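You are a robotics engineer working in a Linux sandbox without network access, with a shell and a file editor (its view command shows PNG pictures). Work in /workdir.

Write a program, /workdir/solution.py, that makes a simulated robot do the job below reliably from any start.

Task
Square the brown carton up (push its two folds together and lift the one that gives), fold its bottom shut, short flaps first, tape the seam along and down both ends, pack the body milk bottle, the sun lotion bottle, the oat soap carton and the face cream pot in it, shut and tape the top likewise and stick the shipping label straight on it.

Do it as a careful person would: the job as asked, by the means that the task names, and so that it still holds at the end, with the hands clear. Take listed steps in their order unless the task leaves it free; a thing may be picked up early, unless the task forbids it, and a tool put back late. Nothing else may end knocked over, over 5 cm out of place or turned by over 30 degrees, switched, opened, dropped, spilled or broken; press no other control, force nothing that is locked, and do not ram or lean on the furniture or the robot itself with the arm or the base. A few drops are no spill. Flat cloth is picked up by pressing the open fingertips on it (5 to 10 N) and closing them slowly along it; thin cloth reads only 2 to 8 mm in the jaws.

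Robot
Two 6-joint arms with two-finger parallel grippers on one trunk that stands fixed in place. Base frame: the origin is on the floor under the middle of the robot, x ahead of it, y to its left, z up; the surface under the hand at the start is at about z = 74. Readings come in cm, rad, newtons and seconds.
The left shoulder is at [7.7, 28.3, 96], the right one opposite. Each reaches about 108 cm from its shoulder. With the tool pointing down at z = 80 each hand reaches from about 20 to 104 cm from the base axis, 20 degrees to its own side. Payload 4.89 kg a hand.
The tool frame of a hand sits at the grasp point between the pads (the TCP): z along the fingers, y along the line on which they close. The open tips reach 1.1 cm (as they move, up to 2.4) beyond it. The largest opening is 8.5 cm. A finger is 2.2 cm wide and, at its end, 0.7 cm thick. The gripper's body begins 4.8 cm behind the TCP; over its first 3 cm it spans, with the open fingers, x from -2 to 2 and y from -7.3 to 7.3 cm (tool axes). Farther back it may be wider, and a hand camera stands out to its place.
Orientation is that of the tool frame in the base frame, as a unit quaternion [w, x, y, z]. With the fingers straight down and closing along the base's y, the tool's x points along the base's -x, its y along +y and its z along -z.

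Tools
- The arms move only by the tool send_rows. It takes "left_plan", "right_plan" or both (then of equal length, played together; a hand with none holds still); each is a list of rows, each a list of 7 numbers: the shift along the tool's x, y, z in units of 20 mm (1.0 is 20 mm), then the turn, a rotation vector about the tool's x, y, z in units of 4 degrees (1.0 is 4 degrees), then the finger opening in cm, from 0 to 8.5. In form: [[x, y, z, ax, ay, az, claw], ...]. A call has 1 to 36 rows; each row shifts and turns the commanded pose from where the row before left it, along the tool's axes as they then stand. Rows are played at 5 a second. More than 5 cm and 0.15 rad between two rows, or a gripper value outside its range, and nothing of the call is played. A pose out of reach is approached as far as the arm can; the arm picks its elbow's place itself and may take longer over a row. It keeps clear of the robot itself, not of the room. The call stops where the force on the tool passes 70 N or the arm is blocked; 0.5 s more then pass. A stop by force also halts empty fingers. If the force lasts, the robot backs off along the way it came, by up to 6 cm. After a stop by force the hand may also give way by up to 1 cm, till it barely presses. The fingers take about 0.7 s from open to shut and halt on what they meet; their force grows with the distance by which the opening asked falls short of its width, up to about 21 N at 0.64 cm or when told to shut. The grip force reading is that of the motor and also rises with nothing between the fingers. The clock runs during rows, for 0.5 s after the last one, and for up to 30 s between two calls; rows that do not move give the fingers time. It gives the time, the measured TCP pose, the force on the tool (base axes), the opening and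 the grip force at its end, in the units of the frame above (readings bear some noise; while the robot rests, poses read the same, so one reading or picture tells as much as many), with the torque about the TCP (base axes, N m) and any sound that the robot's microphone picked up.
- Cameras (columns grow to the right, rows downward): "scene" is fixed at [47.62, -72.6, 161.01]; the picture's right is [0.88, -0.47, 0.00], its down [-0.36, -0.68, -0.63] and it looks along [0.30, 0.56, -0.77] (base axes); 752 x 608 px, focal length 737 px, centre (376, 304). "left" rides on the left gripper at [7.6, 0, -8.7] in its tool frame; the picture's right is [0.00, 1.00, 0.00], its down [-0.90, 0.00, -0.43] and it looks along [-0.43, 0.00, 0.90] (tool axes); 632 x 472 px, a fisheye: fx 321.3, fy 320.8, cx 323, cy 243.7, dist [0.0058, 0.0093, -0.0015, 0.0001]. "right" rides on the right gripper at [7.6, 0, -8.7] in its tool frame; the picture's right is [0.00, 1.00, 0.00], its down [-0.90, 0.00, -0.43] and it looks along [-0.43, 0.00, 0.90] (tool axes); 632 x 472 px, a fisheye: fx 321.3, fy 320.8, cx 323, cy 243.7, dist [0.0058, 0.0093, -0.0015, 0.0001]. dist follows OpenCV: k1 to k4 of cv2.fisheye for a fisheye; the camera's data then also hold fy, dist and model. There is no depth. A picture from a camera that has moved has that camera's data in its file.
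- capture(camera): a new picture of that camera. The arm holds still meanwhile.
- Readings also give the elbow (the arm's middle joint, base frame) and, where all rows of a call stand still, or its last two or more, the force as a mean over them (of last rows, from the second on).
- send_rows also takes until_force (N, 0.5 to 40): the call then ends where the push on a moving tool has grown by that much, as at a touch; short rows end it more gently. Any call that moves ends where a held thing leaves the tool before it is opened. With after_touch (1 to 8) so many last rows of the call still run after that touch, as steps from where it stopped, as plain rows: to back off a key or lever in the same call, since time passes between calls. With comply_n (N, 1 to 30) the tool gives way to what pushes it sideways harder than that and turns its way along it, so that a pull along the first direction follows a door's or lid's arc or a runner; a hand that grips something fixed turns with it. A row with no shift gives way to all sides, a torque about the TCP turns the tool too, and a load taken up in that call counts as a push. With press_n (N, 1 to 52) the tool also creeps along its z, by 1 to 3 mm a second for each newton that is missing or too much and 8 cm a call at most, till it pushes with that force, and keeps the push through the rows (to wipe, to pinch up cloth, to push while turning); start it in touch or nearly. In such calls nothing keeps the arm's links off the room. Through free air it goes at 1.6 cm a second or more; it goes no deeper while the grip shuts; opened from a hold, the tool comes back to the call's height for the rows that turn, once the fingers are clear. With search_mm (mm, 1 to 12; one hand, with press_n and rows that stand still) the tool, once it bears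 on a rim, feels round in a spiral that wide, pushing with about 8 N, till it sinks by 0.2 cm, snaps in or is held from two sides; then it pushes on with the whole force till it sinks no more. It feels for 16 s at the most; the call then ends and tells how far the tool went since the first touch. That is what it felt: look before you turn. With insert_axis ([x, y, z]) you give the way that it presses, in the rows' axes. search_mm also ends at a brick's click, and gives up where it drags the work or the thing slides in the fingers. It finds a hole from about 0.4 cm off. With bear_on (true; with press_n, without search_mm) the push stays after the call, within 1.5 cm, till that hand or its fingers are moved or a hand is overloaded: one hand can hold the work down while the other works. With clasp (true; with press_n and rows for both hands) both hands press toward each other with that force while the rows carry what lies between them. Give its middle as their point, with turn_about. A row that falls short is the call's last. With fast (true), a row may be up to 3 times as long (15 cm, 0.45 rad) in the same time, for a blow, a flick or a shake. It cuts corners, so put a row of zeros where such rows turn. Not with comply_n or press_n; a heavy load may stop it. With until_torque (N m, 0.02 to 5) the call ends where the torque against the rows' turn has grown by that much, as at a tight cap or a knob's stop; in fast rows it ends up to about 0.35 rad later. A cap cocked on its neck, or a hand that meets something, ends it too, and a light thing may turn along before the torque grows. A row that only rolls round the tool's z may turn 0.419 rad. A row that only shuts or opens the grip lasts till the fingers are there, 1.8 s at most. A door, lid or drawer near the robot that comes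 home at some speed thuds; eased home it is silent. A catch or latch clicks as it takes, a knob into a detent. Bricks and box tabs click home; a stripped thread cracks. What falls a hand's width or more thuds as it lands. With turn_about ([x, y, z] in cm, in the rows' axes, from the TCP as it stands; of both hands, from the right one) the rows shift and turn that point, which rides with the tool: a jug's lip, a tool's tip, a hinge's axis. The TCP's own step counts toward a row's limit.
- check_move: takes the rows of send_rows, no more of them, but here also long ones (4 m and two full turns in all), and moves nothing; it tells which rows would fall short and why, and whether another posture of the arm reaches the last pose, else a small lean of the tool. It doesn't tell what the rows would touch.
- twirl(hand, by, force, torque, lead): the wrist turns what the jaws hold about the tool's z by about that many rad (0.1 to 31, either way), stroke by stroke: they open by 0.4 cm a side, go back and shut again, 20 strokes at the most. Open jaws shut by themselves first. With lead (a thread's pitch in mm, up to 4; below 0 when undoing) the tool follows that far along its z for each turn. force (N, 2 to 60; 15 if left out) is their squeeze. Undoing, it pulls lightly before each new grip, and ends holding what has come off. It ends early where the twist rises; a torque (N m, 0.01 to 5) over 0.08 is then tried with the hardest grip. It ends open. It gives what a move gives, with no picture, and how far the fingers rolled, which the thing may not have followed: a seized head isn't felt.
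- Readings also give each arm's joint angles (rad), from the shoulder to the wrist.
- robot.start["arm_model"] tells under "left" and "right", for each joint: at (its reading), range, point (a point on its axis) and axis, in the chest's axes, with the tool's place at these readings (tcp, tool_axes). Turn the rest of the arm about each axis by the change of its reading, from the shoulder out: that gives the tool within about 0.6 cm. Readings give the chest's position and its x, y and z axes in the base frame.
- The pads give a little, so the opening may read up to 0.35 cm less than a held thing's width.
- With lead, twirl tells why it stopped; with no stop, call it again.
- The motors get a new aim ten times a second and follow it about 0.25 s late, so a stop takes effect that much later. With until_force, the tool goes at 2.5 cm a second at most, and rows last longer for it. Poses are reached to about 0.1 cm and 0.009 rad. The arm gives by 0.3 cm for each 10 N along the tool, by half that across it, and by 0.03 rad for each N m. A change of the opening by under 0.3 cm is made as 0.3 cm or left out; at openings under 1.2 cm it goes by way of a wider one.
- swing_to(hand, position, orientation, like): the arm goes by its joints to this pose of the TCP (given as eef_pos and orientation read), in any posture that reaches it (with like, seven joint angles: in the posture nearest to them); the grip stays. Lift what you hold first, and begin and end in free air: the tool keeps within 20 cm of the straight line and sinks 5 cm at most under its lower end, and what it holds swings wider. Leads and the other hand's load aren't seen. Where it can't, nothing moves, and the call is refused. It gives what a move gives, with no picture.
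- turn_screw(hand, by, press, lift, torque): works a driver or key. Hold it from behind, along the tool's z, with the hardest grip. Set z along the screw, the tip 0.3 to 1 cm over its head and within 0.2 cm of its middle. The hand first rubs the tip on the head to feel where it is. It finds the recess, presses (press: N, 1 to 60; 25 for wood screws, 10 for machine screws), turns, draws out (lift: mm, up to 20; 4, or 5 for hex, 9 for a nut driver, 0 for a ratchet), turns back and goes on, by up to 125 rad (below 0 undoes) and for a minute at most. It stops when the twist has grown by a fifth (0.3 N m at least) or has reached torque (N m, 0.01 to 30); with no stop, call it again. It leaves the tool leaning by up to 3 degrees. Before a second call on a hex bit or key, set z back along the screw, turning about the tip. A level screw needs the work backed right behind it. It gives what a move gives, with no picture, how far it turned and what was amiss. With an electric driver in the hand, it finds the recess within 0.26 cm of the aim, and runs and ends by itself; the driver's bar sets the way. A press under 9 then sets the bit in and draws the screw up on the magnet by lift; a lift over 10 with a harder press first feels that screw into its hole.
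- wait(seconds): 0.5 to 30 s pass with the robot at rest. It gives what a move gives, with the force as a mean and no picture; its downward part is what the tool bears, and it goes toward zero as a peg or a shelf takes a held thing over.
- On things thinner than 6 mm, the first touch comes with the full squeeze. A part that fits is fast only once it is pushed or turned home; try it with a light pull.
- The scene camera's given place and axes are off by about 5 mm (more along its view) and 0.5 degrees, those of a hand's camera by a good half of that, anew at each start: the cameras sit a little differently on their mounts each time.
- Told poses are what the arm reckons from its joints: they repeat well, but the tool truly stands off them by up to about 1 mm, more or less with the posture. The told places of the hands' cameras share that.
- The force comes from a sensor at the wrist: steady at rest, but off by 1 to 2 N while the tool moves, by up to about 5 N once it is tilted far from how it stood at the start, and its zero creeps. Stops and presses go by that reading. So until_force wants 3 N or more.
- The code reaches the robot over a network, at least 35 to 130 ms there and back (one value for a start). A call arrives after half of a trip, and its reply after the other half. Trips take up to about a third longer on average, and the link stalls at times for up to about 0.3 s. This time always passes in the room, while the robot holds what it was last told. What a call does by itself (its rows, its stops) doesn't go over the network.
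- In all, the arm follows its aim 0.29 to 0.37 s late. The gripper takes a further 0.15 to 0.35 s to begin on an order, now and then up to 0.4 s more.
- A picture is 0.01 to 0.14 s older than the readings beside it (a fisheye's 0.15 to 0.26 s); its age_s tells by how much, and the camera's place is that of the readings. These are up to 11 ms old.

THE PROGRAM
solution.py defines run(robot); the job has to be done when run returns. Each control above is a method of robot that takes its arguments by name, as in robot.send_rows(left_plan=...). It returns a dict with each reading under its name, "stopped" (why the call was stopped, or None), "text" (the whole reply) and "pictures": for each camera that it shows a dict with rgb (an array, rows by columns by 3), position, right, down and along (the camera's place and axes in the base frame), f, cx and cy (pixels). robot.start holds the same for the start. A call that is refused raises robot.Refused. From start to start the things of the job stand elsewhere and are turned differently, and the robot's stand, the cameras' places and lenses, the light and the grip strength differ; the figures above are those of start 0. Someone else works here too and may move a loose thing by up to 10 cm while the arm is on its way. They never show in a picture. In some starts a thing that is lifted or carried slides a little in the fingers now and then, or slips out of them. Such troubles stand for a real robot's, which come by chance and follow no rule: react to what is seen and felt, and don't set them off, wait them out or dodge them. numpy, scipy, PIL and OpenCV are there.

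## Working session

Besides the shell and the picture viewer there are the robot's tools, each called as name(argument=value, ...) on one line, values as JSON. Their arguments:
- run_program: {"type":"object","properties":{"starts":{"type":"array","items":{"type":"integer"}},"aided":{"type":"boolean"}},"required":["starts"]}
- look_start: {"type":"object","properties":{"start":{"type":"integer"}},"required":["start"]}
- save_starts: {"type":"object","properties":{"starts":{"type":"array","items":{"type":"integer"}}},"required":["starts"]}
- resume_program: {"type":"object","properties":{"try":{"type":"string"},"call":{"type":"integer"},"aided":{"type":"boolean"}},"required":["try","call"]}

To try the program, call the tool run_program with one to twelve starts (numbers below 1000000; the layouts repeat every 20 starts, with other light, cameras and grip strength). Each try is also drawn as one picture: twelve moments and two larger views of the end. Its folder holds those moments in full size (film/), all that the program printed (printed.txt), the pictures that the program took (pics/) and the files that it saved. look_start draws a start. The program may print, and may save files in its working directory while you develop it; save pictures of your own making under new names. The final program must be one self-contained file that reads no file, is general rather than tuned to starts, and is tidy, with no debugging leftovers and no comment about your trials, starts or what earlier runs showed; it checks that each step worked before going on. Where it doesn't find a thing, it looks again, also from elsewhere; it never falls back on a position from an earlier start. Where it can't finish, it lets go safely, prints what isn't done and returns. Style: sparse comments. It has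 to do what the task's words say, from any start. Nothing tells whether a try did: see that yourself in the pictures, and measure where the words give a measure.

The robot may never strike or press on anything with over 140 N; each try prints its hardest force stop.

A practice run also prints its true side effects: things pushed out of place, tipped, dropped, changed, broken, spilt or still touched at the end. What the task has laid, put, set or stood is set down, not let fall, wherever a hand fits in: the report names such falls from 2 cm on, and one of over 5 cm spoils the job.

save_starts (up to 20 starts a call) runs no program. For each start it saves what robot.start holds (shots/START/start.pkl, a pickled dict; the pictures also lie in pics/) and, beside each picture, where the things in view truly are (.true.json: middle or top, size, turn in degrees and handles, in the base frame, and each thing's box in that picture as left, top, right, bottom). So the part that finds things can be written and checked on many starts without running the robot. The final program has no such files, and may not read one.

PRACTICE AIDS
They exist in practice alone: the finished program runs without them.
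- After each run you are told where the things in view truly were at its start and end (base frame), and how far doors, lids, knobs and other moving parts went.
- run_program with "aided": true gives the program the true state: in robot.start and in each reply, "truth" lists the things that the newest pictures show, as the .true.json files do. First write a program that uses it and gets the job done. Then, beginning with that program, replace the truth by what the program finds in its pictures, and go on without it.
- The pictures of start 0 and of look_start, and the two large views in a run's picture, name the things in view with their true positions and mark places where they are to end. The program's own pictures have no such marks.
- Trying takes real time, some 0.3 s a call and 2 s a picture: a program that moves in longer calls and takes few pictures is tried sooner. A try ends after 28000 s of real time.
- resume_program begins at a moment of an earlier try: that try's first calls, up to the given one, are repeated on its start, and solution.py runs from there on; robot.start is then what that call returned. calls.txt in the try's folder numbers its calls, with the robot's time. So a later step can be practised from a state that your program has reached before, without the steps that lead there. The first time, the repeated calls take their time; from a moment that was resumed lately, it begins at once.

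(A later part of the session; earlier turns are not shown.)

```bash
cd /workdir && cat src/c_arms.py src/d_plan.py
```

```text
# ---- Moving. A hand's pose is (position, tool axes, opening); None keeps a part as it is.

def down(yaw=0.0):
    """Fingers straight down; at yaw 0 the camera is on the robot's side."""
    return frame(-Z, -heading(yaw))


def leaning(out, lean):
    """The camera is on the side `out`, and the wrist leans that way."""
    return frame(-Z * cosd(lean) - out * sind(lean), out)


def tips_at(point, axes, gap, x=0.0, y=0.0):
    """The pose that brings a place on the fingertips' end plane to the point."""
    reach = np.interp(gap, [0, 2, 4, 6, 7.5, 8.5], [2.45, 2.42, 2.22, 1.87, 1.47, 1.12])
    return point - axes @ vec(x, y, reach), axes, gap


def touching(point, normal, axes, gap):
    """The pose in which the fingertips just touch a surface at the point."""
    return tips_at(point + normal * (1.1 * abs(normal @ axes[:, 0]) + (gap / 2 + 0.7) * abs(normal @ axes[:, 1])),
                   axes, gap)


def shifted(pose, by):
    return pose[0] + by, pose[1], pose[2]


def opened(pose, gap):
    return pose[0], pose[1], gap


def rotvec(start, end):
    return Rotation.from_matrix(start.T @ end).as_rotvec()


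def halfway(hand, start, end):
    """Tool axes midway, going round the way that the wrist's range allows."""
    middle = -45 if hand == "left" else 45
    spin = wrap(bearing(-end[:, 0]) - middle) - wrap(bearing(-start[:, 0]) - middle)
    return turn(Z, spin / 2) @ start @ Rotation.from_rotvec(rotvec(start, turn(Z, -spin) @ end) / 2).as_matrix()


class Arms:
    """Both arms with their cameras, moved by poses in the base frame."""

    def __init__(self, robot):
        self.robot, self.state = robot, robot.start
        self.aim = {hand: (*self.measured(hand), WIDE) for hand in HANDS}
        self.first_view = {hand: View(robot.start["pictures"][hand]) for hand in HANDS}
        self.mount = {hand: np.zeros(3) for hand in HANDS}
        self.holding = set()

    def read(self, hand, what):
        return np.array(self.state[f"{hand}_{what}"], float)

    def measured(self, hand):
        w, x, y, z = self.read(hand, "orientation")
        return self.read(hand, "eef_pos"), Rotation.from_quat([x, y, z, w]).as_matrix()

    def force(self, hand):
        return self.read(hand, "mean force" if f"{hand}_mean force" in self.state else "contact_force")

    def calibrate(self, views):
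        for hand, view in zip(HANDS, views):
            self.mount[hand] += mount_error(view, self.first_view[hand], *self.measured(hand))

    def look(self, *hands):
        self.wait()
        for hand in hands:
            if norm(self.force(hand)) < 6:
                self.settle(hand)
        return [View(self.robot.capture(camera=hand)["pictures"][hand], self.mount[hand], self.first_view[hand].white)
                for hand in hands]

    def wait(self, seconds=0.5):
        self.state = self.robot.wait(seconds=seconds)

    def settle(self, hand, pressing=False):
        """Takes the aim from the readings; a hand that presses stands short of its aim."""
        position, axes = self.measured(hand)
        force = self.force(hand)
        self.aim[hand] = (position - force / 25 * (pressing and norm(force) > 6), axes, self.aim[hand][2])

    def split(self, paths, step):
        """Per hand the poses, one to a row, that lead along its path. A hand that holds something stays shut."""
        poses = {hand: [self.aim[hand]] for hand in paths}
        for goals in zip(*paths.values()):
            legs = {}
            for hand, goal in zip(paths, goals):
                start = poses[hand][-1]
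                position, axes, gap = (old if new is None else new for old, new in zip(start, goal))
                legs[hand] = (start, position - start[0], rotvec(start[1], axes), gap * (hand not in self.holding))
            count = max(1, *(math.ceil(max(norm(way) / step, norm(spin) / 0.12) - 1e-3)
                             for _, way, spin, _ in legs.values()))
            for hand, (start, way, spin, gap) in legs.items():
                poses[hand] += [(start[0] + way * t, start[1] @ Rotation.from_rotvec(spin * t).as_matrix(), gap)
                                for t in np.arange(1, count + 1) / count]
        return {hand: poses[hand][1:] for hand in paths}

    def move(self, paths, step=3.0, **options):
        """Takes each hand along its poses, in step with the other. False if a touch ended the move early."""
        for _ in range(12):
            poses = self.split(paths, step)
            total = len(next(iter(poses.values())))
            count = math.ceil(total / math.ceil(total / 36))
            plans = {f"{hand}_plan": [[*map(float, a[1].T @ (b[0] - a[0]) / 2),
                                       *map(float, np.degrees(rotvec(a[1], b[1])) / 4), float(b[2])]
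                                      for a, b in zip([self.aim[hand], *poses[hand]], poses[hand][:count])]
                     for hand in poses}
            self.state = self.robot.send_rows(**plans, **options)
            stop = self.state["stopped"] or ""
            short = {key.split()[0]: str(text) for key, text in self.state.items() if "hand out of reach" in key}
            count = min([count, *map(int, re.findall(r"row (\d+)", " ".join([stop, *short.values()])))])
            for hand in poses:
                self.aim[hand] = poses[hand][count - 1]
            for hand in short:
                self.settle(hand)
            if "left the tool" in stop:
                # The end of a mere press is told so too. Either way both hands have gone slack.
                poses = {hand: poses.get(hand, [self.aim[hand]] * total) for hand in HANDS}
                count -= 1
                for hand in HANDS:
                    self.settle(hand)
                for hand in list(self.holding):
                    self.check_hold(hand)
            elif stop:
                for hand in poses:
                    self.settle(hand, pressing=True)
                expect("as much as was asked" in stop, stop)
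                return False
            if count == total:
                return True
            if short:
                count = min(count + 4, total - 1)  # cuts the corner that is out of reach
            paths = {hand: poses[hand][count:] for hand in poses}
        raise Failed("the arm keeps stopping")

    def one(self, hand, *poses, **options):
        return self.move({hand: poses}, **options)

    def both(self, *pairs, **options):
        return self.move(dict(zip(HANDS, zip(*pairs))), **options)

    def travel(self, height, **goals):
        """Up to that height over the table at least, across, and down to the goals."""
        paths = {}
        for hand, goal in goals.items():
            start = self.aim[hand]
            first, last = (pose[0] + Z * max(0.0, TABLE + height - pose[0][2]) for pose in (start, goal))
            paths[hand] = [(first, None, None), ((first + last) / 2, halfway(hand, start[1], goal[1]), goal[2]),
                           (last, goal[1], None), goal]
        self.move(paths, step=4.0)

    def grip(self, hand, gap):
        self.one(hand, (None, None, gap), (None, None, gap))

    def grasp(self, hand, width, within=0.6):
        self.grip(hand, 0.0)
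        self.wait()
        expect(abs(self.read(hand, "finger_gap") - width) < within, "the fingers missed their hold")
        self.holding.add(hand)

    def check_hold(self, hand):
        self.wait()
        if self.read(hand, "finger_gap") < 1.0:
            self.holding.discard(hand)
            raise Failed("the thing slipped out of the fingers")

    def release(self, hand, gap):
        self.holding.discard(hand)
        self.grip(hand, gap)

    def drag(self, hand, below_top, axes, shift, force):
        """Comes down on a thing's top with the fingertips, and draws it along."""
        pose = tips_at(below_top, axes, 1.5)
        self.one(hand, *[shifted(pose, 8 * Z)] * 3)
        expect(not self.one(hand, pose, step=0.5, until_force=4), "there is nothing under the fingertips")
        self.wait()
        pressing = shifted(self.aim[hand], (self.force(hand)[2] - force) / 25 * Z)
        self.one(hand, pressing, shifted(pressing, shift), shifted(pressing, shift + 3 * Z), step=0.5)


# ---- Making room: things are slid to where the fingers fit beside them.

def room_round(solids, far=139):
    """A function that tells how far points on the table are from the solids and from a line across the table."""
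    blocked = np.zeros((280, 400), np.uint8)
    for points in solids:
        cv2.fillConvexPoly(blocked, cv2.convexHull((2 * points[:, 1::-1] + (200, 0)).round().astype(np.int32)), 1)
    blocked[round(2 * far):] = 1
    distance = (ndimage.distance_transform_edt(1 - blocked) - ndimage.distance_transform_edt(blocked)) / 2
    return lambda xs, ys: distance[np.clip(np.rint(2 * xs), 0, 279).astype(int),
                                   np.clip(np.rint(2 * ys) + 200, 0, 399).astype(int)]


def kit(seen):
    """The solids of the tray and the tape gun."""
    gun = [THINGS["tape gun"].solids[1], np.vstack([drum(5.4, [0]), drum(1.5, [0], -GUN_ROLL[0], -GUN_ROLL[1])])]
    return [placed(THINGS["tray"].solids[0], seen["tray"]), *(placed(points, seen["tape gun"]) for points in gun)]


def outline(xs, ys):
    corners = block(xs, ys, [0])[[0, 1, 3, 2]]
    return np.vstack([np.linspace(a, b, math.ceil(norm(b - a) / 2), endpoint=False)
                      for a, b in zip(corners, np.roll(corners, 1, axis=0))])


def slide_route(flat, room, edge):
    """The cheapest way to a pose in which the carton can be squared; empty if it lies well already."""
    yaw = wrap(flat[2] + 90) - 90
    spans = (np.arange(-32, 17), np.arange(-18, 19),
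             5 * np.arange(round(min(0, -90 - yaw) / 5) - 4, round(max(0, -90 - yaw) / 5) + 5))
    poses = np.stack(np.meshgrid(*spans, indexing="ij"), -1) + vec(flat[0], flat[1], yaw)
    xs, ys, yaws = np.moveaxis(poses, -1, 0)
    start = tuple(int(np.argmin(abs(span))) for span in spans)

    def clearance(points):
        turned = [points @ turn(Z, angle).T for angle in yaws[0, 0]]
        return np.dstack([room(xs[..., :1] + p[:, 0], ys[..., :1] + p[:, 1]).min(axis=2) for p in turned])

    body = clearance(outline((-18.5, 18.5), (-12.65, 12.65)))
    hands = clearance(np.vstack([outline((-22.2, -18.5), (-3.7, 3.7)), outline((18.5, 25), (-2.2, 2.2))]))
    nearest = max(53, edge + 10)

    def unfit(spare):
        lacks = (20 * (spare - hands), 10 * (spare - body), 10 * (nearest + spare - xs),
                 4 * (xs + spare - min(edge + 27, 76)), 3 * (abs(yaws + 90) + 5 * spare - 15))
        return sum(np.maximum(lack, 0) for lack in lacks)

    toll = 1 + 4 * np.maximum(2 - body, 0) ** 2 + 20 * np.maximum(nearest - 3 - xs, 0)
    nodes = np.arange(toll.size).reshape(toll.shape)
    links = []
    for way in list(itertools.product((-1, 0, 1), repeat=3))[:13]:
        a, b = (tuple(slice(max(0, s * w), n + min(0, s * w)) for w, n in zip(way, toll.shape)) for s in (1, -1))
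        links.append([part.ravel() for part in ((toll[a] + toll[b]) * norm(vec(*way) * (1, 1, 1.5)) / 8,
                                                nodes[a], nodes[b])])
    costs, rows, columns = (np.concatenate(part) for part in zip(*links))
    cost, before = csgraph.dijkstra(sparse.csr_matrix((costs, (rows, columns)), shape=(toll.size,) * 2),
                                    directed=False, indices=nodes[start], return_predecessors=True)
    route = [int(np.argmin(cost + unfit(1.2).ravel()))]
    if unfit(0.0)[start] <= unfit(0.0).flat[route[0]] + 3:
        return []
    while before[route[-1]] >= 0:
        route.append(before[route[-1]])
    return list(poses.reshape(-1, 3)[route[::-1]])
```

```bash
cd /workdir && sed -n 1,400p src/e_job.py
```

```text
# ---- The job.

SEAM_BEARING = 160.0
HIGH_RIM, LOW_RIM = WALL + FLAP, WALL + 0.2
GUN_GRIP = vec(-20.3, 3.45, 0.0)
GUN_HANDLE = GUN_GRIP - vec(*GUN_ROLL, -2.9)
ROLLER_PUSH = 7.0
LABEL_ACROSS = -3.0
RIGHT_REACH_CENTRE = vec(7.7, -41.5, 0)
LOOKOUTS = ((0, 22), (-10, 38), (4, 13))
# Width, height of the fingertips over the thing's foot, and where in the carton that foot goes.
GOODS = {
    "body milk bottle": (4.6, 0.7, (3.6, -1.2, 0.5)),
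    "sun lotion bottle": (4.6, 0.7, (-3.6, -1.2, 0.5)),
    "oat soap carton": (5.5, 0.7, (0.0, -2.15, 0.4)),
    "face cream pot": (5.4, 1.5, (0.0, -2.15, 3.4)),
}


def clasping(centre, across, half, sweep):
    """Both hands with their fingertips on opposite walls, swung about the line between them."""
    return [tips_at(centre + out * half, turn(across, sweep) @ leaning(out, 30), 5.0, x=-1.1)
            for out in (across, -across)]


def gun_in_hand(sag):
    """Tool axes in the gun's axes: from the handle to the roller, toward the roll, and along the roller."""
    return turn(Y, -30 - sag) @ down()


class Job:
    """The steps of the job. Each begins with a look, so that it can be tried again, and ends with a check.

    The standing carton has its middle at c, its seam along d (toward the robot) and n across it (to the left).
    """

    def __init__(self, robot):
        self.arms = Arms(robot)
        self.seen, self.taken_from = {}, {}
        self.edge = self.far = self.place = self.pose = self.last_look = self.gun_home = None
        self.rim, self.flaps = HIGH_RIM, np.zeros(4)

    def steps(self):
        def shutting(end):
            return [(f"fold the {end}'s short flaps", self.fold_short_flaps),
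                    (f"fold the {end}'s long flaps", self.fold_long_flaps),
                    (f"tape the {end}", self.tape), ("put the tape gun back", self.fetch_gun)]

        return [("find the things", self.survey), ("square the carton up", self.square),
                ("stand it bottom up", self.stand_up), ("turn it to the hands", self.turn_round), *shutting("bottom"),
                ("tip the carton on its end", self.tip_on_end), ("set it upright", self.set_upright),
                ("spread the top flaps", self.spread),
                *((f"pack the {name}", functools.partial(self.pack, name)) for name in GOODS), *shutting("top"),
                ("lay the label on", self.lay_label), ("press the label down", self.press_label),
                ("take the hands away", self.overview)]

    def attempt(self, step):
        for tries_left in reversed(range(5)):
            try:
                return step()
            except (Failed, self.arms.robot.Refused) as trouble:
                self.let_go()
                if not tries_left:
                    raise Failed(trouble) from trouble
                print(f"Trying again: {trouble}")

    def let_go(self):
        """Frees and lifts both hands, and puts back what they hold."""
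        arms = self.arms
        for hand in HANDS:
            with contextlib.suppress(Failed, arms.robot.Refused):
                position, axes, gap = arms.aim[hand]
                if hand not in arms.holding:
                    arms.grip(hand, min(WIDE, float(arms.read(hand, "finger_gap")) + 1.5))
                    position = position - 2 * axes[:, 2]
                arms.one(hand, (position, None, None),
                         (vec(*position[:2], max(position[2] + 8 * (hand in arms.holding), TABLE + 32)), None, None))
        for hand in list(arms.holding):
            with contextlib.suppress(Failed, arms.robot.Refused):
                self.put_back(hand)

    def put_back(self, hand):
        pose = self.taken_from[hand]
        self.arms.travel(self.rim + 13, **{hand: shifted(pose, 5 * Z)})
        self.arms.one(hand, shifted(pose, -0.2 * Z), step=0.5, until_force=8)
        self.arms.release(hand, pose[2])
        self.arms.one(hand, shifted(pose, 10 * Z))

    # Looking

    def overview(self, ahead=0.0, aside=22.0):
        x = max(self.edge, 42) + 26 + ahead
        self.arms.travel(34, **{hand: (vec(min(x, 72), y, TABLE + 44), leaning(-X, max(x - 72, 0) - 8), WIDE)
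                                for hand, y in zip(HANDS, (aside, -aside))})
        return self.arms.look(*HANDS)

    def search(self, *names):
        """Looks for things from high over the table, from one place after another."""
        missing = list(names)
        for lookout in LOOKOUTS:
            views = self.overview(*lookout)
            for name in list(missing):
                middle, half = (self.seen["tray"][1] - 12, 35) if name in GOODS else (0, 70)
                pose = locate(views, name, vec(self.edge + 21, middle), half, depth=23)
                if pose is not None:
                    self.seen[name] = pose
                    missing.remove(name)
            if not missing:
                return
        raise Failed(f"I can't find the {missing[0]}")

    def find(self, name, hand, axes, offset=(0, 0, 0)):
        """Looks at a thing from above its last known place; searches the table if it has gone from there."""
        for _ in range(2):
            self.arms.travel(self.rim + 13, **{hand: (placed(offset, self.seen[name]) + 27 * Z, axes, WIDE)})
            pose = locate(self.arms.look(hand), name, self.seen[name], 17)
            if pose is not None:
                self.seen[name] = pose
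                return pose
            self.search(name)
        raise Failed(f"I can't see the {name} from above")

    def axes(self):
        d = heading(self.pose[2])
        return spot(self.pose), d, np.cross(d, Z)

    def see_carton(self, shape, form=(), spread=(), top=25.0):
        """Fits the carton's pose and form to pictures from both sides, unless the arms have just done so."""
        form, spread = np.array(form, float), np.array(spread, float)
        if self.arms.state is self.last_look:
            return form
        for higher in (0, 8):
            c, d, n = self.axes()
            across = max(d, n, key=lambda v: v[1])
            self.arms.travel(top + 8, **{hand: (c + 11 * out + (top + 19 + higher) * Z, leaning(out, 22), WIDE)
                                         for hand, out in zip(HANDS, (across, -across))})
            views = self.arms.look(*HANDS)
            patches = [Patch(view, c + top / 2 * Z, 28, "card tape", 240) for view in views]
            starts = [np.append(self.pose + way, form)
                      for way in itertools.product(range(-9, 10, 3), range(-9, 10, 3), (-16, 0, 16))]
            for _ in range(2):
                values, share = fit(patches, lambda v: [placed(points, v) for points in shape(*v[3:])], starts,
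                                    np.append((1, 1, 4), spread / 2),
                                    lambda v: 2 * np.log1p(((v[3:] - form) / spread) ** 2).sum())
                starts = [values + np.append((0, 0, 0), spread * way)
                          for way in itertools.product((0, -3, 3), repeat=len(form))]
            if share > 0.8:
                self.pose, self.last_look = values[:3], self.arms.state
                return values[3:]
        raise Failed("the carton doesn't stand as it should")

    def see_flaps(self):
        top = self.rim + FLAP * max(cosd(angle) for angle in self.flaps)
        self.flaps = self.see_carton(functools.partial(standing, self.rim), self.flaps, [12] * 4, top)
        return self.axes()

    def survey(self):
        self.edge = table_edge(self.arms.first_view.values())
        self.arms.calibrate(self.overview())
        self.search("flat carton", "tray", "tape gun", "label")
        corners = placed(THINGS["flat carton"].solids[0], self.seen["flat carton"])
        self.far = max(self.edge + 42, corners[:, 0].max() + 1)

    # Setting the carton up

    def slide(self, route):
        """Presses two fingertips on the flat carton and takes it along the route."""
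        middle = (route[0][2] + route[-1][2]) / 2
        way = heading(90 - middle)
        way = way / max(abs(way[0]) / 16, abs(way[1]) / 10.2)

        def hands(pose, height):
            return [tips_at(placed(side * way, pose) + height * Z, down(pose[2] - middle), 0.0) for side in (1, -1)]

        self.arms.travel(12, **dict(zip(HANDS, hands(route[0], 4))))
        self.arms.both(hands(route[0], 0), step=0.8)
        expect(all(self.arms.force(hand)[2] > 5 for hand in HANDS), "a fingertip missed the carton")
        self.arms.both(*(hands(pose, 0) for pose in route[2:-1:2] + route[-1:]), step=0.7)
        self.arms.both(hands(route[-1], 4), step=1.0)

    def make_room(self):
        for _ in range(8):
            route = slide_route(self.seen["flat carton"], room_round(kit(self.seen), self.far), self.edge)
            if not route:
                return
            self.slide(list(itertools.takewhile(lambda pose: abs(pose[2] - route[0][2]) < 47, route)))
            self.search("flat carton", "tray", "tape gun")
        raise Failed("the flat carton won't slide to where the hands fit")

    def square(self):
        """The left hand pushes one fold along the table while the right hand lifts the other."""
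        arms = self.arms
        self.search("flat carton", "tray", "tape gun")
        self.make_room()
        flat = self.seen["flat carton"]
        aligned = turn(Z, flat[2] + 90)

        def hands(angle, squeeze=0.0, press=0.0):
            fold = 18.5 - 11 * (1 - cosd(min(angle, 90))) + 0.12 * max(0, angle - 108)
            lean = np.clip((angle - 50) * 0.75, 4, 44)
            height = 0.12 + 2.2 * sind(lean)
            face = (CARD - (max(height, CARD * (1 + cosd(angle))) - CARD) * cosd(angle)) / sind(angle)
            left = tips_at(vec(0, fold + face - squeeze, height), leaning(Y, lean), 5.0, x=-1.1)
            right = tips_at(vec(0, fold - 22 - 15 * cosd(angle) + squeeze, 0.25 + 15 * sind(angle) - press),
                            turn(X, np.interp(angle, [20, 100], [22, 6])) @ down(), 5.0, y=-2.5)
            return [(spot(flat) + aligned @ position, aligned @ axes, gap) for position, axes, gap in (left, right)]

        beside = hands(2, -1.0)
        arms.travel(14, **{hand: shifted(pose, 6 * Z) for hand, pose in zip(HANDS, beside)})
        expect(arms.both(beside, step=0.5, until_force=12), "there is no room beside the folds")
        arms.both(hands(2, 1.2), step=0.5)
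        expect(all(norm(arms.force(hand)[:2]) > 15 for hand in HANDS), "the folds aren't between the hands")
        arms.both(hands(5, 1.2), hands(10, 1.1), step=0.4)
        arms.both(hands(15, 0.9), hands(20, 0.6), hands(35, 0.3), step=0.7)
        if not arms.both(*(hands(angle, 0.2, 0.1) for angle in range(40, 71, 10)), step=0.5, until_force=22):
            arms.both(hands(40), hands(20), hands(2), beside, step=1.0)
            raise Failed("the carton doesn't open")
        arms.both(*(hands(angle, 0.1, 0.2) for angle in (80, 90, 100)), hands(108, 0, 0.3), step=1.0)

        # Bent past square, the card springs back to square.
        position, axes, _ = hands(108)[0]
        out = aligned @ Y
        arms.one("left", (position - 6 * axes[:, 2] + 2 * out, None, None), (position + 14 * (out + Z), None, None))
        arms.one("right", *(hands(angle, 0, 0.15)[1] for angle in (114, 120, 126, 131, 135)), step=0.8)
        arms.wait(3)
        arms.one("right", *(hands(angle, 0, -0.3)[1] for angle in range(130, 79, -10)), hands(80, -1, -4)[1], step=1.2)
        self.pose = vec(*(spot(flat) + out)[:2], bearing(out))
        expect(abs(self.see_carton(tube, [0], [4], 16)[0]) < 4, "the carton sprang back")

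    def tip(self, start, across, end, across_end, half, sweep, height):
        """Clasps the carton at a point, lifts that to the height, turns it a quarter over and sets it down."""
        arms = self.arms
        beside = clasping(start, across, half + 2.5, sweep)
        arms.travel(29, **{hand: shifted(pose, 3 * Z) for hand, pose in zip(HANDS, beside)})
        arms.both(beside)
        free = [arms.force(hand) for hand in HANDS]
        arms.both(clasping(start, across, half - 0.45, sweep), step=0.6)
        if min(norm(arms.force(hand) - tare) for hand, tare in zip(HANDS, free)) < 7:
            arms.both(beside)
            raise Failed("the carton isn't between the hands")
        arms.both(*(clasping(vec(*(start + (end - start) * t)[:2], TABLE + height),
                             unit(across + (across_end - across) * t), half - 0.45, sweep + 90 * t)
                    for t in np.linspace(0, 1, 7)), clasping(end + Z, across_end, half - 0.45, sweep + 90), step=1.4)
        arms.both(clasping(end, across_end, half - 0.45, sweep + 90), step=0.5)
        arms.both(clasping(end, across_end, half + 2.5, sweep + 90), step=0.8)
        arms.both(clasping(end + 6 * Z, across_end, half + 5, sweep + 70),
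                  clasping(vec(*end[:2], TABLE + 28), across_end, half + 5, 0))

    def stand_up(self):
        room = room_round(kit(self.seen))
        x = max(59, self.edge + 12)
        self.place = vec(x, max(range(-15, 26), key=lambda y: min(room(x, y), 17.5) - 0.1 * abs(y)))
        self.see_carton(tube, [0], [4], 16)
        c, d, _ = self.axes()
        self.tip(c + HALF_WIDTH * Z, d, spot(self.place, FLAP + WALL / 2), Y, HALF_LENGTH, -45, 16.7)
        self.pose = vec(*self.place, 90)
        self.see_flaps()

    def turn_round(self):
        """Takes the standing carton by its short flaps and turns its seam to where both arms reach well."""
        def hands(pose, height, gap):
            return [(placed(vec(side * 11.2, 0, height), pose), down(pose[2] - 90), gap) for side in (1, -1)]

        goal, held = vec(*self.place, SEAM_BEARING), self.rim + 5.8
        for _ in range(4):
            self.see_flaps()
            if abs(goal[2] - self.pose[2]) < 7 and norm((goal - self.pose)[:2]) < 2.5:
                return
            self.arms.travel(held + 8, **dict(zip(HANDS, hands(self.pose, held + 6, 5.0))))
            expect(self.arms.both(hands(self.pose, held, 5.0), step=0.5, until_force=8), "a flap is in the way")
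            self.arms.both(hands(self.pose, held, 0.0), hands(self.pose, held, 0.0))
            self.arms.both(*(hands(pose, held + 1, 0.0) for pose in np.linspace(self.pose, goal, 8)),
                           hands(goal, held, 0.0), step=1.2)
            self.arms.both(hands(goal, held, 5.0), hands(goal, held, 5.0))
            self.arms.both(hands(goal, held + 8, 5.0))
            self.pose = goal.copy()
        raise Failed("the carton won't turn")

    def tip_on_end(self):
        c, _, n = self.see_flaps()
        goal = vec(*self.place, SEAM_BEARING) + 2 * X
        self.tip(c + (FLAP + WALL / 2) * Z, n, spot(goal, HALF_LENGTH), heading(goal[2] - 90), HALF_WIDTH, -60, 17.7)
        self.pose = goal
        self.see_carton(on_end, top=2 * HALF_LENGTH)

    def set_upright(self):
        self.see_carton(on_end, top=2 * HALF_LENGTH)
        c, d, n = self.axes()
        goal = vec(*self.place, SEAM_BEARING) + 2 * X
        self.tip(c + d + HALF_LENGTH * Z, n, spot(goal, 6.4), heading(goal[2] - 90), HALF_WIDTH, -60, 15.9)
        self.pose, self.rim, self.flaps = goal, LOW_RIM, np.zeros(4)
        self.see_flaps()

    # Folding

    def on_flaps(self, short, angle, radius, lean, off=0.0, inside=False):
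        """Both hands with their fingertips on a pair of flaps that stand at this angle."""
        c, d, n = self.axes()
        way, half, height, gap = (d, HALF_LENGTH, self.rim - 0.4, 0.0) if short else (n, HALF_WIDTH, self.rim, 5.0)
        poses = []
        for out in (way, -way):
            normal = (out * cosd(angle) + Z * sind(angle)) * (-1 if inside else 1)
            point = c + out * (half - CARD / 2) + height * Z + radius * (Z * cosd(angle) - out * sind(angle))
            poses.append(touching(point + normal * (CARD / 2 + off), normal, leaning(out, lean), gap))
        return poses

    def fold_in_turn(self, short, path, lean):
        """Each hand folds its flap while the other braces the wall, or the carton would slide; then both do."""
        arms = self.arms
        ready, beside, brace = (self.on_flaps(short, 0, radius, lean, off)
                                for radius, off in ((3, 1.2), (-0.8, 1.2), (-1, 0)))
        for own, other in ((1, 0), (0, 1)):
            arms.one(HANDS[other], ready[other], beside[other], brace[other], step=1.0)
            folded = arms.one(HANDS[own], *(poses[own] for poses in path), step=0.5, until_force=20)
            arms.one(HANDS[own], *(poses[own] for poses in path[-2::-1] if folded), ready[own], step=1.2)
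            arms.one(HANDS[other], beside[other], ready[other], step=1.0)
            expect(folded, "a flap catches")
        arms.both(*path, step=1.0)

    def fold_short_flaps(self):
        """Creased well past level, they stay down under the long flaps."""
        arms = self.arms
        self.see_flaps()

        def at(angle, off=0.0):
            return self.on_flaps(True, angle, 4.6, 8, off)

        arms.travel(self.rim + 13, **dict(zip(HANDS, self.on_flaps(True, 0, 9.5, 0, 2.5))))
        expect(arms.both(self.on_flaps(True, 0, 4.6, 4, 2.5), step=0.5, until_force=8), "a short flap is in the way")
        self.fold_in_turn(True, [at(angle) for angle in range(0, 91, 15)], 9)
        self.flaps[:2] = 60
        arms.both(at(110), at(130), at(153 if self.rim > LOW_RIM else 150), step=0.5, until_force=14)
        arms.wait(16)
        arms.both(at(110), at(85, 3), step=1.2)
        arms.both(at(85, 11))
        self.flaps[:2] = 88
        self.see_flaps()
        expect(self.flaps[:2].min() > 70, "a short flap doesn't stay down")

    def fold_long_flaps(self):
        arms = self.arms
        c, _, n = self.see_flaps()

        def at_edges(angle, off=0.0):
            """The fingers' flat sides against the flaps' free edges, which would catch under the linkage above."""
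            return [tips_at(c + out * (HALF_WIDTH - FLAP * sind(angle) + off) + (self.rim + FLAP * cosd(angle)) * Z
                            + 1.8 * leaning(out, 15)[:, 2], leaning(out, 15), 5.0, x=-1.1) for out in (n, -n)]

        widest = min(0.0, self.flaps[2:].min())
        beside = at_edges(widest, 2.0)
        arms.travel(self.rim + 13, **{hand: shifted(pose, 4 * Z) for hand, pose in zip(HANDS, beside)})
        expect(arms.both(beside, step=0.5, until_force=8), "a long flap is in the way")
        path = [self.on_flaps(False, angle, radius, 28) for angle, radius in
                ((15, 3.2), (35, 3.7), (50, 4.5), (65, 5), (80, 5), (90, 5))]
        if widest < -12:
            arms.both(*(at_edges(angle) for angle in np.linspace(widest, -5, 6)), step=0.8)
            expect(arms.both(self.on_flaps(False, 10, 5.5, 20), self.on_flaps(False, 30, 5.2, 28), *path[2:],
                             step=0.5, until_force=20), "a flap catches")
        else:
            self.fold_in_turn(False, path, 28)
        self.flaps = vec(90, 90, 45, 45)
        arms.both(self.on_flaps(False, 96, 5, 28), step=0.5)
        arms.wait(8)
        arms.both(*path[4:1:-1], self.on_flaps(False, 30, 5, 28, 3), step=1.2)
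        self.see_flaps()
        expect(self.flaps[2:].min() > 28, "a long flap doesn't stay down")

    def spread(self):
        """Bends the long flaps outward, so that a hand gets down to the bottom."""
        arms = self.arms
        self.see_flaps()

        def inside(angle, radius=5.0, off=0.0):
            return self.on_flaps(False, angle, radius, 15, off, inside=True)

        arms.travel(self.rim + 13, **dict(zip(HANDS, inside(0, 9.5, 1.6))))
        expect(arms.both(inside(0, 5.5, 1.6), step=0.5, until_force=8), "a long flap is in the way")
        arms.both(*(inside(-angle) for angle in (10, 30, 50, 70, 90, 100, 110)), step=1.0)
        arms.wait(4)
        arms.both(inside(-90), inside(-70), inside(-50), inside(-30, 6, 1), inside(-10, 12, 1), step=1.2)
        self.flaps[2:] = -62
        self.see_flaps()
        expect(self.flaps[2:].max() < -40, "the long flaps sprang back")

    # Taping

    def pressing(self, out, along, across, height, gap, lean=28):
        """The left fingertips over a place on the shut flaps."""
        c, d, n = self.axes()
        return touching(c + d * along + n * across + (self.rim + CARD / 2 + height) * Z, Z, leaning(out, lean), gap)

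    def take_gun(self):
        arms, gun = self.arms, self.seen["tape gun"]
        for _ in range(3):
            grip = (placed(GUN_HANDLE, gun), turn(Z, gun[2]) @ gun_in_hand(0), 5.0)
            arms.travel(12, right=opened(shifted(grip, 7 * Z), WIDE))
            again = locate(arms.look("right"), "tape gun", gun, 14)
            if again is not None and norm((again - gun)[:2]) < 1.5:
```

```bash
cd /workdir && sed -n 401,763p src/e_job.py
```

```text
                break
            gun = self.find("tape gun", "right", down(gun[2]), (-6, 0, 0))
        expect(arms.one("right", grip, step=0.5, until_force=8), "the tape gun's handle isn't free")
        self.taken_from["right"] = grip
        arms.grasp("right", 2.2)
        arms.one("right", shifted(grip, (self.rim + 11) * Z), step=1.5)

    def see_fallen_gun(self):
        for lookout in LOOKOUTS:
            views = self.overview(*lookout)
            gun = locate_fallen_gun(views, vec(self.edge + 18, -10), 45, (0, self.rim))
            if gun is not None:
                floor, hand = self.rim * (gun[2] > TABLE + self.rim), HANDS[int(gun[1] < 0)]
                for aside in (8, -8):
                    above = spot(gun, max(self.rim + 14, floor + 24)) + aside * heading(gun[3] + 90)
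                    beyond = max(above[0] - 76, 0)
                    self.arms.travel(self.rim + 14, **{hand: (above - X * beyond, leaning(-X, beyond), WIDE)})
                    views += self.arms.look(hand)
                gun = locate_fallen_gun(views, gun, 14, [floor])
                if gun is not None:
                    return gun
        raise Failed("I can't find the tape gun")

    def lay_gun_right(self, gun, side):
        """Held by the end of its handle, the gun pivots till it hangs, and can then be laid down on any side."""
        arms, home = self.arms, self.gun_home
        on_edge, flipped = side % 2, side not in (0, -1)
        end = gun[:3] - 6 * gun_axes(*gun[3:])[:, 0]
        out = (end - RIGHT_REACH_CENTRE) * (1, 1, 0)
        far, askew = norm(out), gun[3] - bearing(out)
        reaching = (turn(heading(gun[3] + 90), -np.interp(far, (76, 91), (0, 30)) * cosd(askew))
                    @ turn(heading(gun[3]), -np.interp(far, (89, 99), (0, 25)) * sind(askew)))
        grip = (vec(*end[:2], max(end[2], TABLE + 2.7)),
                reaching @ down(20 + np.clip(wrap(gun[3] + 180 * flipped - 20), -153, 147)), 4.8 + on_edge)
        rest, ahead = placed(GUN_HANDLE - 6 * X + 2 * on_edge * Z, home), heading(home[2])

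        def laying(angle, lean, roll=0.0):
            """A gun on edge comes down aslant, with its roll lowest, so that it sinks onto its plate."""
            return (rest + 26.5 * (ahead * (1 - cosd(angle)) + Z * sind(angle)),
                    turn(ahead, roll * on_edge) @ leaning(-ahead, lean), 6.0)

        self.overview(-10, 38)
        above, past = spot(end - unit(out) * max(far - 84, 0), 26), vec(min(end[0], 80), -30, TABLE + 32)
        arms.travel(32, right=(past, *grip[1:]))
        arms.one("right", (above, None, None), shifted(grip, 5 * Z))
        arms.one("right", grip, step=0.5, until_force=8)
        if norm(arms.measured("right")[0] - grip[0]) > 1.5:
            arms.drag("right", end - Z, grip[1], 8 * unit((rest - end) * (1, 1, 0)), 12)
            raise Failed("the end of the tape gun's handle wasn't free")
        self.taken_from["right"] = grip
        arms.grasp("right", 3.0, 1.3)
        over = vec(min(rest[0] + 8, 62), -32, TABLE + 39)
        arms.one("right", *((point, None, None) for point in (grip[0] + 5 * Z, above, past, over)), step=1.5)
        arms.travel(39, right=(over, down(home[2]), 0.0))
        arms.one("right", (over, leaning(-ahead, -33 * flipped), None), (over, leaning(-ahead, 20), None),
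                 shifted(laying(60, 38), 5 * Z), laying(60, 38), laying(45, 32), laying(30, 26, 12),
                 laying(15, 20, 25), laying(0, 15, 50), step=1.0)
        arms.release("right", 6.0)
        arms.one("right", shifted(arms.aim["right"], -6 * arms.aim["right"][1][:, 2]), (rest + 20 * Z, None, None))

    def fetch_gun(self):
        """Brings a gun that has fallen, or can't be gripped where it lies, back to its place."""
        for tries in range(4):
            if self.gun_home is None:
                return
            gun = self.see_fallen_gun()
            side = round(wrap(gun[5]) / 90)
            if (side == 0 and abs(wrap(gun[3] - self.gun_home[2])) < 20
                    and norm(gun[:3] - placed(GUN_HANDLE, self.gun_home)) < 2.5 + 2 * tries):
                self.seen["tape gun"], self.gun_home = self.gun_home, None
                return
            self.lay_gun_right(gun, side)
        raise Failed("the tape gun won't lie as it should")

    def gun_at(self, along, height, tilt, held):
        """The right hand's pose for a place of the roller over the seam; held is the gun's sag and length."""
        c, d, _ = self.axes()
        a, b = -d * sind(tilt) - Z * cosd(tilt), -d * cosd(tilt) + Z * sind(tilt)
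        gun = np.column_stack([a, b, np.cross(a, b)])
        return (c + d * along + (self.rim + CARD / 2 + height) * Z + gun @ vec(-held[1], GUN_GRIP[1], -0.15),
                gun @ gun_in_hand(held[0]), 0.0)

    def see_roller(self, held):
        """Measures how the gun sits in the fingers, from the left camera's view of its roller."""
        view = self.arms.look("left")[0]
        position, axes = self.arms.measured("right")

        def roller(values):
            points = np.vstack([drum(1.3, (-2.4, 2.4)), block([-3], [1.25], (-2.4, 2.4))])
            return [(points - vec(-values[1], GUN_GRIP[1], -0.15)) @ gun_in_hand(values[0]) @ axes.T + position]

        patch = Patch(view, roller(held)[0].mean(axis=0), 9, "tape orange")
        patch.score = ndimage.grey_closing(patch.score, 15)  # bridges the glint on the tape
        held, share = fit([patch], roller, [held + (sag, slide) for sag in range(-12, 13, 2) for slide in range(-2, 3)],
                          (1.0, 0.4), lambda values: (values[1] + GUN_GRIP[0]) ** 2)
        expect(share > 0.35 and abs(held[0] - 7) < 14, "the tape gun has turned in the fingers")
        return held

    def lay_tape(self):
        """Rolls the tape up the far wall, along the seam and down the near wall, where it tears off."""
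        arms = self.arms
        _, d, n = self.axes()
        held, leg = vec(8.0, 20.3), 6.0 if self.rim > LOW_RIM else 4.5
        arms.one("right", self.gun_at(-15.5, 9, 0, held))
        for _ in range(3):
            arms.one("right", self.gun_at(-14.5, 2.0, 0, held), step=1.5)
            before, held = held, self.see_roller(held)
            if abs(held - before) @ (0.36, 1) < 0.6:
                break

        def roll(*places, step, shift=(0.0, 0.0)):
            poses = [self.gun_at(along + shift[0], up + shift[1], tilt, held) for along, up, tilt in places]
            arms.one("right", *poses, step=step)

        def bear(place, way, stiffness):
            """Shifts the roller that way (along, up) till it presses as it should."""
            shift = 0.0
            for _ in range(4):
                roll(place, step=0.4, shift=vec(*way) * shift)
                arms.wait()
                push = (free - arms.force("right")) @ (d * way[0] + Z * way[1])
                if -1.3 < push - ROLLER_PUSH < 2.8:
                    break
                shift = np.clip(shift + (ROLLER_PUSH - push) / stiffness, -1.5, 1.5)
            expect(push > 4, "the roller doesn't bear on the carton")
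            return vec(*way) * shift

        roll((-14.5, -leg, 0), step=1.5)
        arms.wait()
        free = arms.force("right")
        shift = bear((-10.9, -leg, 0), (1, 0), 5)
        roll((-10.9, -leg / 2, 5), (-10.9, -0.3, 12), step=0.6, shift=shift)
        roll((-11.2, 0.7, 15), (-11.2, 1.1, 15), (-10.5, 1.1, 15), step=0.3, shift=shift / 2)
        shift = bear((-9.5, 0.9, 15), (0, -1), 20)
        roll((-4, 0.9, 20), step=0.8, shift=shift)

        # The tape now holds the flaps; the left hand makes way and pins the carton from the side.
        lifted = shifted(arms.aim["left"], 4 * Z)
        arms.one("left", lifted, shifted(lifted, 12 * n), self.pressing(n, -1, 13, 5, 5.0),
                 self.pressing(n, -1, 6, 2.5, 5.0))
        arms.one("left", self.pressing(n, -1, 6, -0.9, 5.0), step=0.6)
        roll((4, 0.8, 35), (10.5, 0.5, 55), step=0.9, shift=shift)
        roll((12.5, 0.5, 58), (13.2, 0, 60), (13.6, -1.5, 60), step=0.6, shift=shift)
        arms.wait()
        free = arms.force("right")
        shift = bear((11.8, -1.5, 60), (-1, 0), 14)
        roll((11.8, -leg, 60), step=0.6, shift=shift)
        roll((14.5, -leg, 60), (16, 2 - leg, 55), (16, 8, 30), step=1.5)
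        arms.both([shifted(arms.aim["left"], 8 * Z + 6 * n), shifted(arms.aim["right"], 12 * X - 22 * Y)])

    def is_taped(self):
        """Whether there is tape on both sides of the whole seam and on both end walls."""
        c, d, _ = self.axes()
        top = self.rim + CARD / 2
        self.arms.travel(top + 14, left=(c + 11 * d + (top + 14) * Z, leaning(d, 25), WIDE),
                         right=(c - 11 * d + (top + 14) * Z, leaning(heading(self.pose[2] + 145), 25), WIDE))
        views = self.arms.look(*HANDS)
        grids = [sheet((x, x + 7), (y, y + 0.4), top) for x in (-10.5, -3.5, 3.5) for y in (-0.9, 0.5)]
        grids += [sheet((top - 3.2, top - 1), (-0.9, 0.9), x)[..., ::-1] for x in (HALF_LENGTH, -HALF_LENGTH)]
        return all(share_of(views, placed(grid, self.pose), "tape orange") > 0.7 for grid in grids)

    def tape(self):
        arms = self.arms
        if self.flaps.min() > 85 and self.is_taped():
            return
        self.fetch_gun()
        _, d, _ = self.see_flaps()
        self.gun_home = self.seen["tape gun"]
        self.find("tape gun", "right", down(self.gun_home[2]), (-6, 0, 0))
        arms.travel(self.rim + 13, left=self.pressing(d, 8, 0, 6.5, WIDE))
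        arms.one("left", self.pressing(d, 8, 0, 2, 8.0), self.pressing(d, 8, 0, 0, 7.0),
                 self.pressing(d, 8, 0, -0.8, 7.0), step=0.8)
        expect(7 < arms.force("left")[2] < 35, "the flaps don't lie flat under the fingers")
        self.take_gun()
        self.lay_tape()
        self.flaps = np.full(4, 90.0)
        self.put_back("right")
        self.gun_home = None
        self.see_flaps()
        expect(self.is_taped(), "the tape doesn't cover the seam and both ends")

    # Packing

    def drag_clear(self, name, grip):
        """Draws a thing by its top away from its neighbours and from the tray's rim."""
        arms, pose, half = self.arms, self.seen[name], GOODS[name][0] / 2
        arms.one("left", shifted(grip, 22 * Z))
        views = arms.look("left")
        others = {other: locate(views, other, pose, 18) for other in GOODS if other != name}
        corners = placed(block((-14.3, 14.3), (-9.3, 9.3), [0]), self.seen["tray"])
        room = room_round([placed(THINGS[other].solids[0], at) for other, at in others.items() if at is not None]
                          + [corners[[a, b]] for a, b in ((0, 1), (1, 3), (3, 2), (2, 0))])
        needed = np.vstack([outline((-1.5, 1.5), (-half - 2.2, half + 2.2)) @ grip[1].T + grip[0],
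                            placed(THINGS[name].solids[0] * 0.9, pose)])
        shift = max((reach * heading(yaw) for reach in (1.5, 3, 4.5, 6) for yaw in range(0, 360, 15)),
                    key=lambda way: min(room(*(needed + way)[:, :2].T).min(), 1.5) - 0.1 * norm(way))
        arms.drag("left", spot(pose, 2.5), grip[1], shift, 7)
        self.seen[name] = pose + shift

    def grip_on(self, name, floor=0.4):
        """Fingers open round a thing, with the camera on the side away from the carton."""
        pose, (width, height, _) = self.seen[name], GOODS[name]
        way = self.axes()[2] if "pot" in name else heading(115 + wrap(pose[2] - 115, 180))
        middle = placed(X, pose) - 0.6 * way if "bottle" in name else spot(pose)
        return opened(tips_at(middle + (floor + height) * Z, leaning(way, 0), width), width + 1.8)

    def lift(self, name, grip):
        self.taken_from["left"] = grip
        self.arms.grasp("left", GOODS[name][0])
        self.arms.one("left", shifted(grip, 3 * Z), step=1.0)

    def take(self, name):
        arms, axes, clear = self.arms, leaning(self.axes()[2], 0), (5.2 - GOODS[name][1]) * Z
        self.seen.setdefault(name, self.seen["tray"])
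        self.find(name, "left", axes)
        for _ in range(4):
            arms.travel(self.rim + 10 if arms.aim["left"][0][2] > TABLE + 15 else 12,
                        left=opened(shifted(self.grip_on(name), clear), WIDE))
            before, pose = self.seen[name], locate(arms.look("left"), name, self.seen[name], 14)
            self.seen[name] = self.find(name, "left", axes) if pose is None else pose
            if pose is not None and norm((pose - before)[:2]) < 1.5:
                break
        grip = self.grip_on(name)
        arms.one("left", *[shifted(grip, clear)] * 3)
        if not arms.one("left", grip, step=0.5, until_force=6):
            self.drag_clear(name, grip)
            raise Failed(f"there was no room beside the {name}")
        self.lift(name, grip)

    def take_again(self, name):
        """Picks up a thing that fell into the carton, if the hand fits round it."""
        grip = self.grip_on(name, GOODS[name][2][2])
        self.arms.travel(22, left=shifted(grip, 18 * Z))
        with contextlib.suppress(Failed):
            if self.arms.one("left", grip, step=0.5, until_force=6):
                self.lift(name, grip)
                return True
        self.let_go()
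        print(f"The {name} stays as it lies in the carton.")
        return False

    def part_bottles(self):
        """Opens the fingers between the bottles, which makes a bed for the soap."""
        arms = self.arms
        c, d, n = self.axes()
        middle = np.mean([(spot(self.seen[name]) - c) @ d for name in GOODS if "bottle" in name])
        between = tips_at(c + np.clip(middle, -1.5, 1.5) * d - 1.8 * n + 2.1 * Z, leaning(n, 0), 0.0)
        arms.travel(self.rim + 13, left=shifted(between, 4 * Z))
        arms.one("left", between, step=0.5, until_force=10)
        if arms.measured("left")[0][2] < between[0][2] + 0.9:
            between = tips_at(c - 1.8 * n + 2.1 * Z, leaning(n, 0), 0.0)
            arms.one("left", *(opened(shifted(between, -0.02 * gap ** 2 * Z), gap)
                               for gap in (2, 4, 6, 7, 8, WIDE, WIDE)))
            arms.grip("left", 6.0)
        arms.one("left", shifted(arms.aim["left"], 20 * Z))

    def is_packed(self, name):
        arms = self.arms
        c, _, n = self.axes()
        arms.travel(22, left=(c - 2 * n + 22 * Z, leaning(n, 0), WIDE))
        pose = locate(arms.look("left"), name, c, 11)
        if pose is None or any(abs(turn(Z, -self.pose[2]) @ (spot(pose) - c)) > (HALF_LENGTH, HALF_WIDTH, 1)):
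            return False
        self.seen[name] = pose
        return True

    def pack(self, name):
        arms = self.arms
        c, d, n = self.see_flaps()
        width, height, (along, across, floor) = GOODS[name]
        if name not in self.seen or not self.is_packed(name):
            if name == "oat soap carton":
                self.part_bottles()
            self.take(name)
        elif not self.take_again(name):
            return
        goal = tips_at(c + d * along + n * across + (floor + height) * Z, leaning(n, 0), width)
        arms.travel(self.rim + 13, left=shifted(goal, (self.rim + 1.5 - floor) * Z))
        arms.check_hold("left")
        if arms.one("left", shifted(goal, 1.2 * Z), step=0.5, until_force=8):
            arms.one("left", shifted(goal, -0.8 * Z), step=0.25, until_force=4)
        expect(arms.measured("left")[0][2] - goal[0][2] + floor < 4.8, f"the {name} doesn't go in")
        arms.release("left", width + 1.2)
        arms.one("left", (c - 2 * n + 22 * Z, None, None), step=2.0)
        expect(self.is_packed(name), f"I don't see the {name} in the carton")

    # Labelling

    def take_label(self):
        """Pinches the corner that stands out over the feeder, from the right side, and peels the label off."""
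        arms = self.arms
        label = self.find("label", "right", down())
        along, inward = heading(label[2]), heading(label[2] + 90)
        axes = frame(inward * cosd(26) - Z * sind(26), -along)

        def corner(depth, height, gap):
            return opened(tips_at(placed((-4.7, depth - 3.8, 7.5 + height), label), axes, 0.0), gap)

        arms.travel(20, right=corner(-3, 1, 3.0))
        expect(arms.one("right", corner(1.8, 0, 3.0), step=0.5, until_force=6), "the label's corner isn't free")
        arms.one("right", corner(1.8, 0.6, 3.0), corner(1.8, 0.6, 0.0), corner(1.8, 0.6, 0.0))
        arms.one("right", corner(1.8, 5, 0.0), corner(0, 10, 0.0), step=0.5)

    def lay_label(self):
        arms = self.arms
        c, d, n = self.see_flaps()
        top = self.rim + CARD / 2
        arms.travel(top + 14, left=self.pressing(n, 0, 2, 10, WIDE))
        self.take_label()

        # The label droops from the pinch so that its far edge touches first.
        aim = c + LABEL_ACROSS * n + top * Z
        axes, pinch = frame(n * cosd(20) - Z * sind(20), d), aim + 4.7 * d + (3.8 - 5.8 * cosd(20)) * n

        def holding(back, height, gap=0.0):
            return opened(tips_at(pinch - back * n + height * Z, axes, 0.0), gap)

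        def hanging(values):
            paper = block(np.linspace(-10.4, 1, 5), (-2.0, 5.8), [0])
            paper[:, 2] = -0.015 * paper[:, 0] ** 2
            plane = np.array([d, n * cosd(28) - Z * sind(28), Z * cosd(28) + n * sind(28)])
            return [pinch + 4.5 * Z + (paper @ turn(Z, values[2]).T + vec(*values[:2], 0)) @ plane]

        arms.travel(top + 12, right=holding(0, 4.5))
        values, share = fit([Patch(arms.look("left")[0], aim + 3 * Z, 12, "white")], hanging,
                            list(itertools.product((-1, 0, 1), (-1, 0, 1), range(-20, 21, 5))), (0.4, 0.4, 3))
        expect(share > 0.55, "the label isn't in the fingers")
        axes, pinch = turn(Z, values[2]) @ axes, pinch - d * values[0] - n * values[1]
        arms.one("right", holding(0, 4.5), holding(0, 1.7), step=0.5)
        arms.one("left", self.pressing(n, 0, -0.5, 4, 6.0), self.pressing(n, 0, -1.3, 2, 6.0))
        arms.one("left", self.pressing(n, 0, -1.3, -0.5, 6.0), step=0.4)
        arms.grip("right", 1.0)
        arms.one("right", holding(5, 1.7, 1.0), step=0.5)
        arms.one("right", holding(12, 8, 1.0))

    def press_label(self):
        arms = self.arms
        c, _, n = self.axes()
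        top = self.rim + CARD / 2
        for across, gap in itertools.product((-0.7, -3.0, -5.4), (8.0, 2.6)):
            above = self.pressing(n, 0, across, 1.5, gap, 8)
            arms.one("left", shifted(arms.aim["left"], 2 * Z), above, above, above, step=1.0)
            arms.one("left", shifted(above, -2 * Z), step=0.4)
        arms.one("left", shifted(arms.aim["left"], 3 * Z), self.pressing(n, 0, 2, 10, WIDE))
        aim = c + LABEL_ACROSS * n + top * Z
        stuck, share = fit([Patch(arms.look("left")[0], aim, 12, "white")],
                           lambda pose: [placed(block((-5.7, 5.7), (-3.8, 3.8), [top]), pose)],
                           [(aim[0], aim[1], self.pose[2])], (0.5, 0.5, 3))
        expect(share > 0.75 and abs(stuck[2] - self.pose[2]) < 5, "it doesn't lie flat and straight")


def run(robot):
    job = Job(robot)
    steps = job.steps()
    for done, (name, step) in enumerate(steps):
        try:
            job.attempt(step)
        except Failed as trouble:
            print(f"Could not {name}: {trouble}.")
            if step != job.fetch_gun:
                print(f"Not done: {'; '.join(name for name, _ in steps[done:])}.")
                return
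    print("The carton is packed, taped and labelled.")
```

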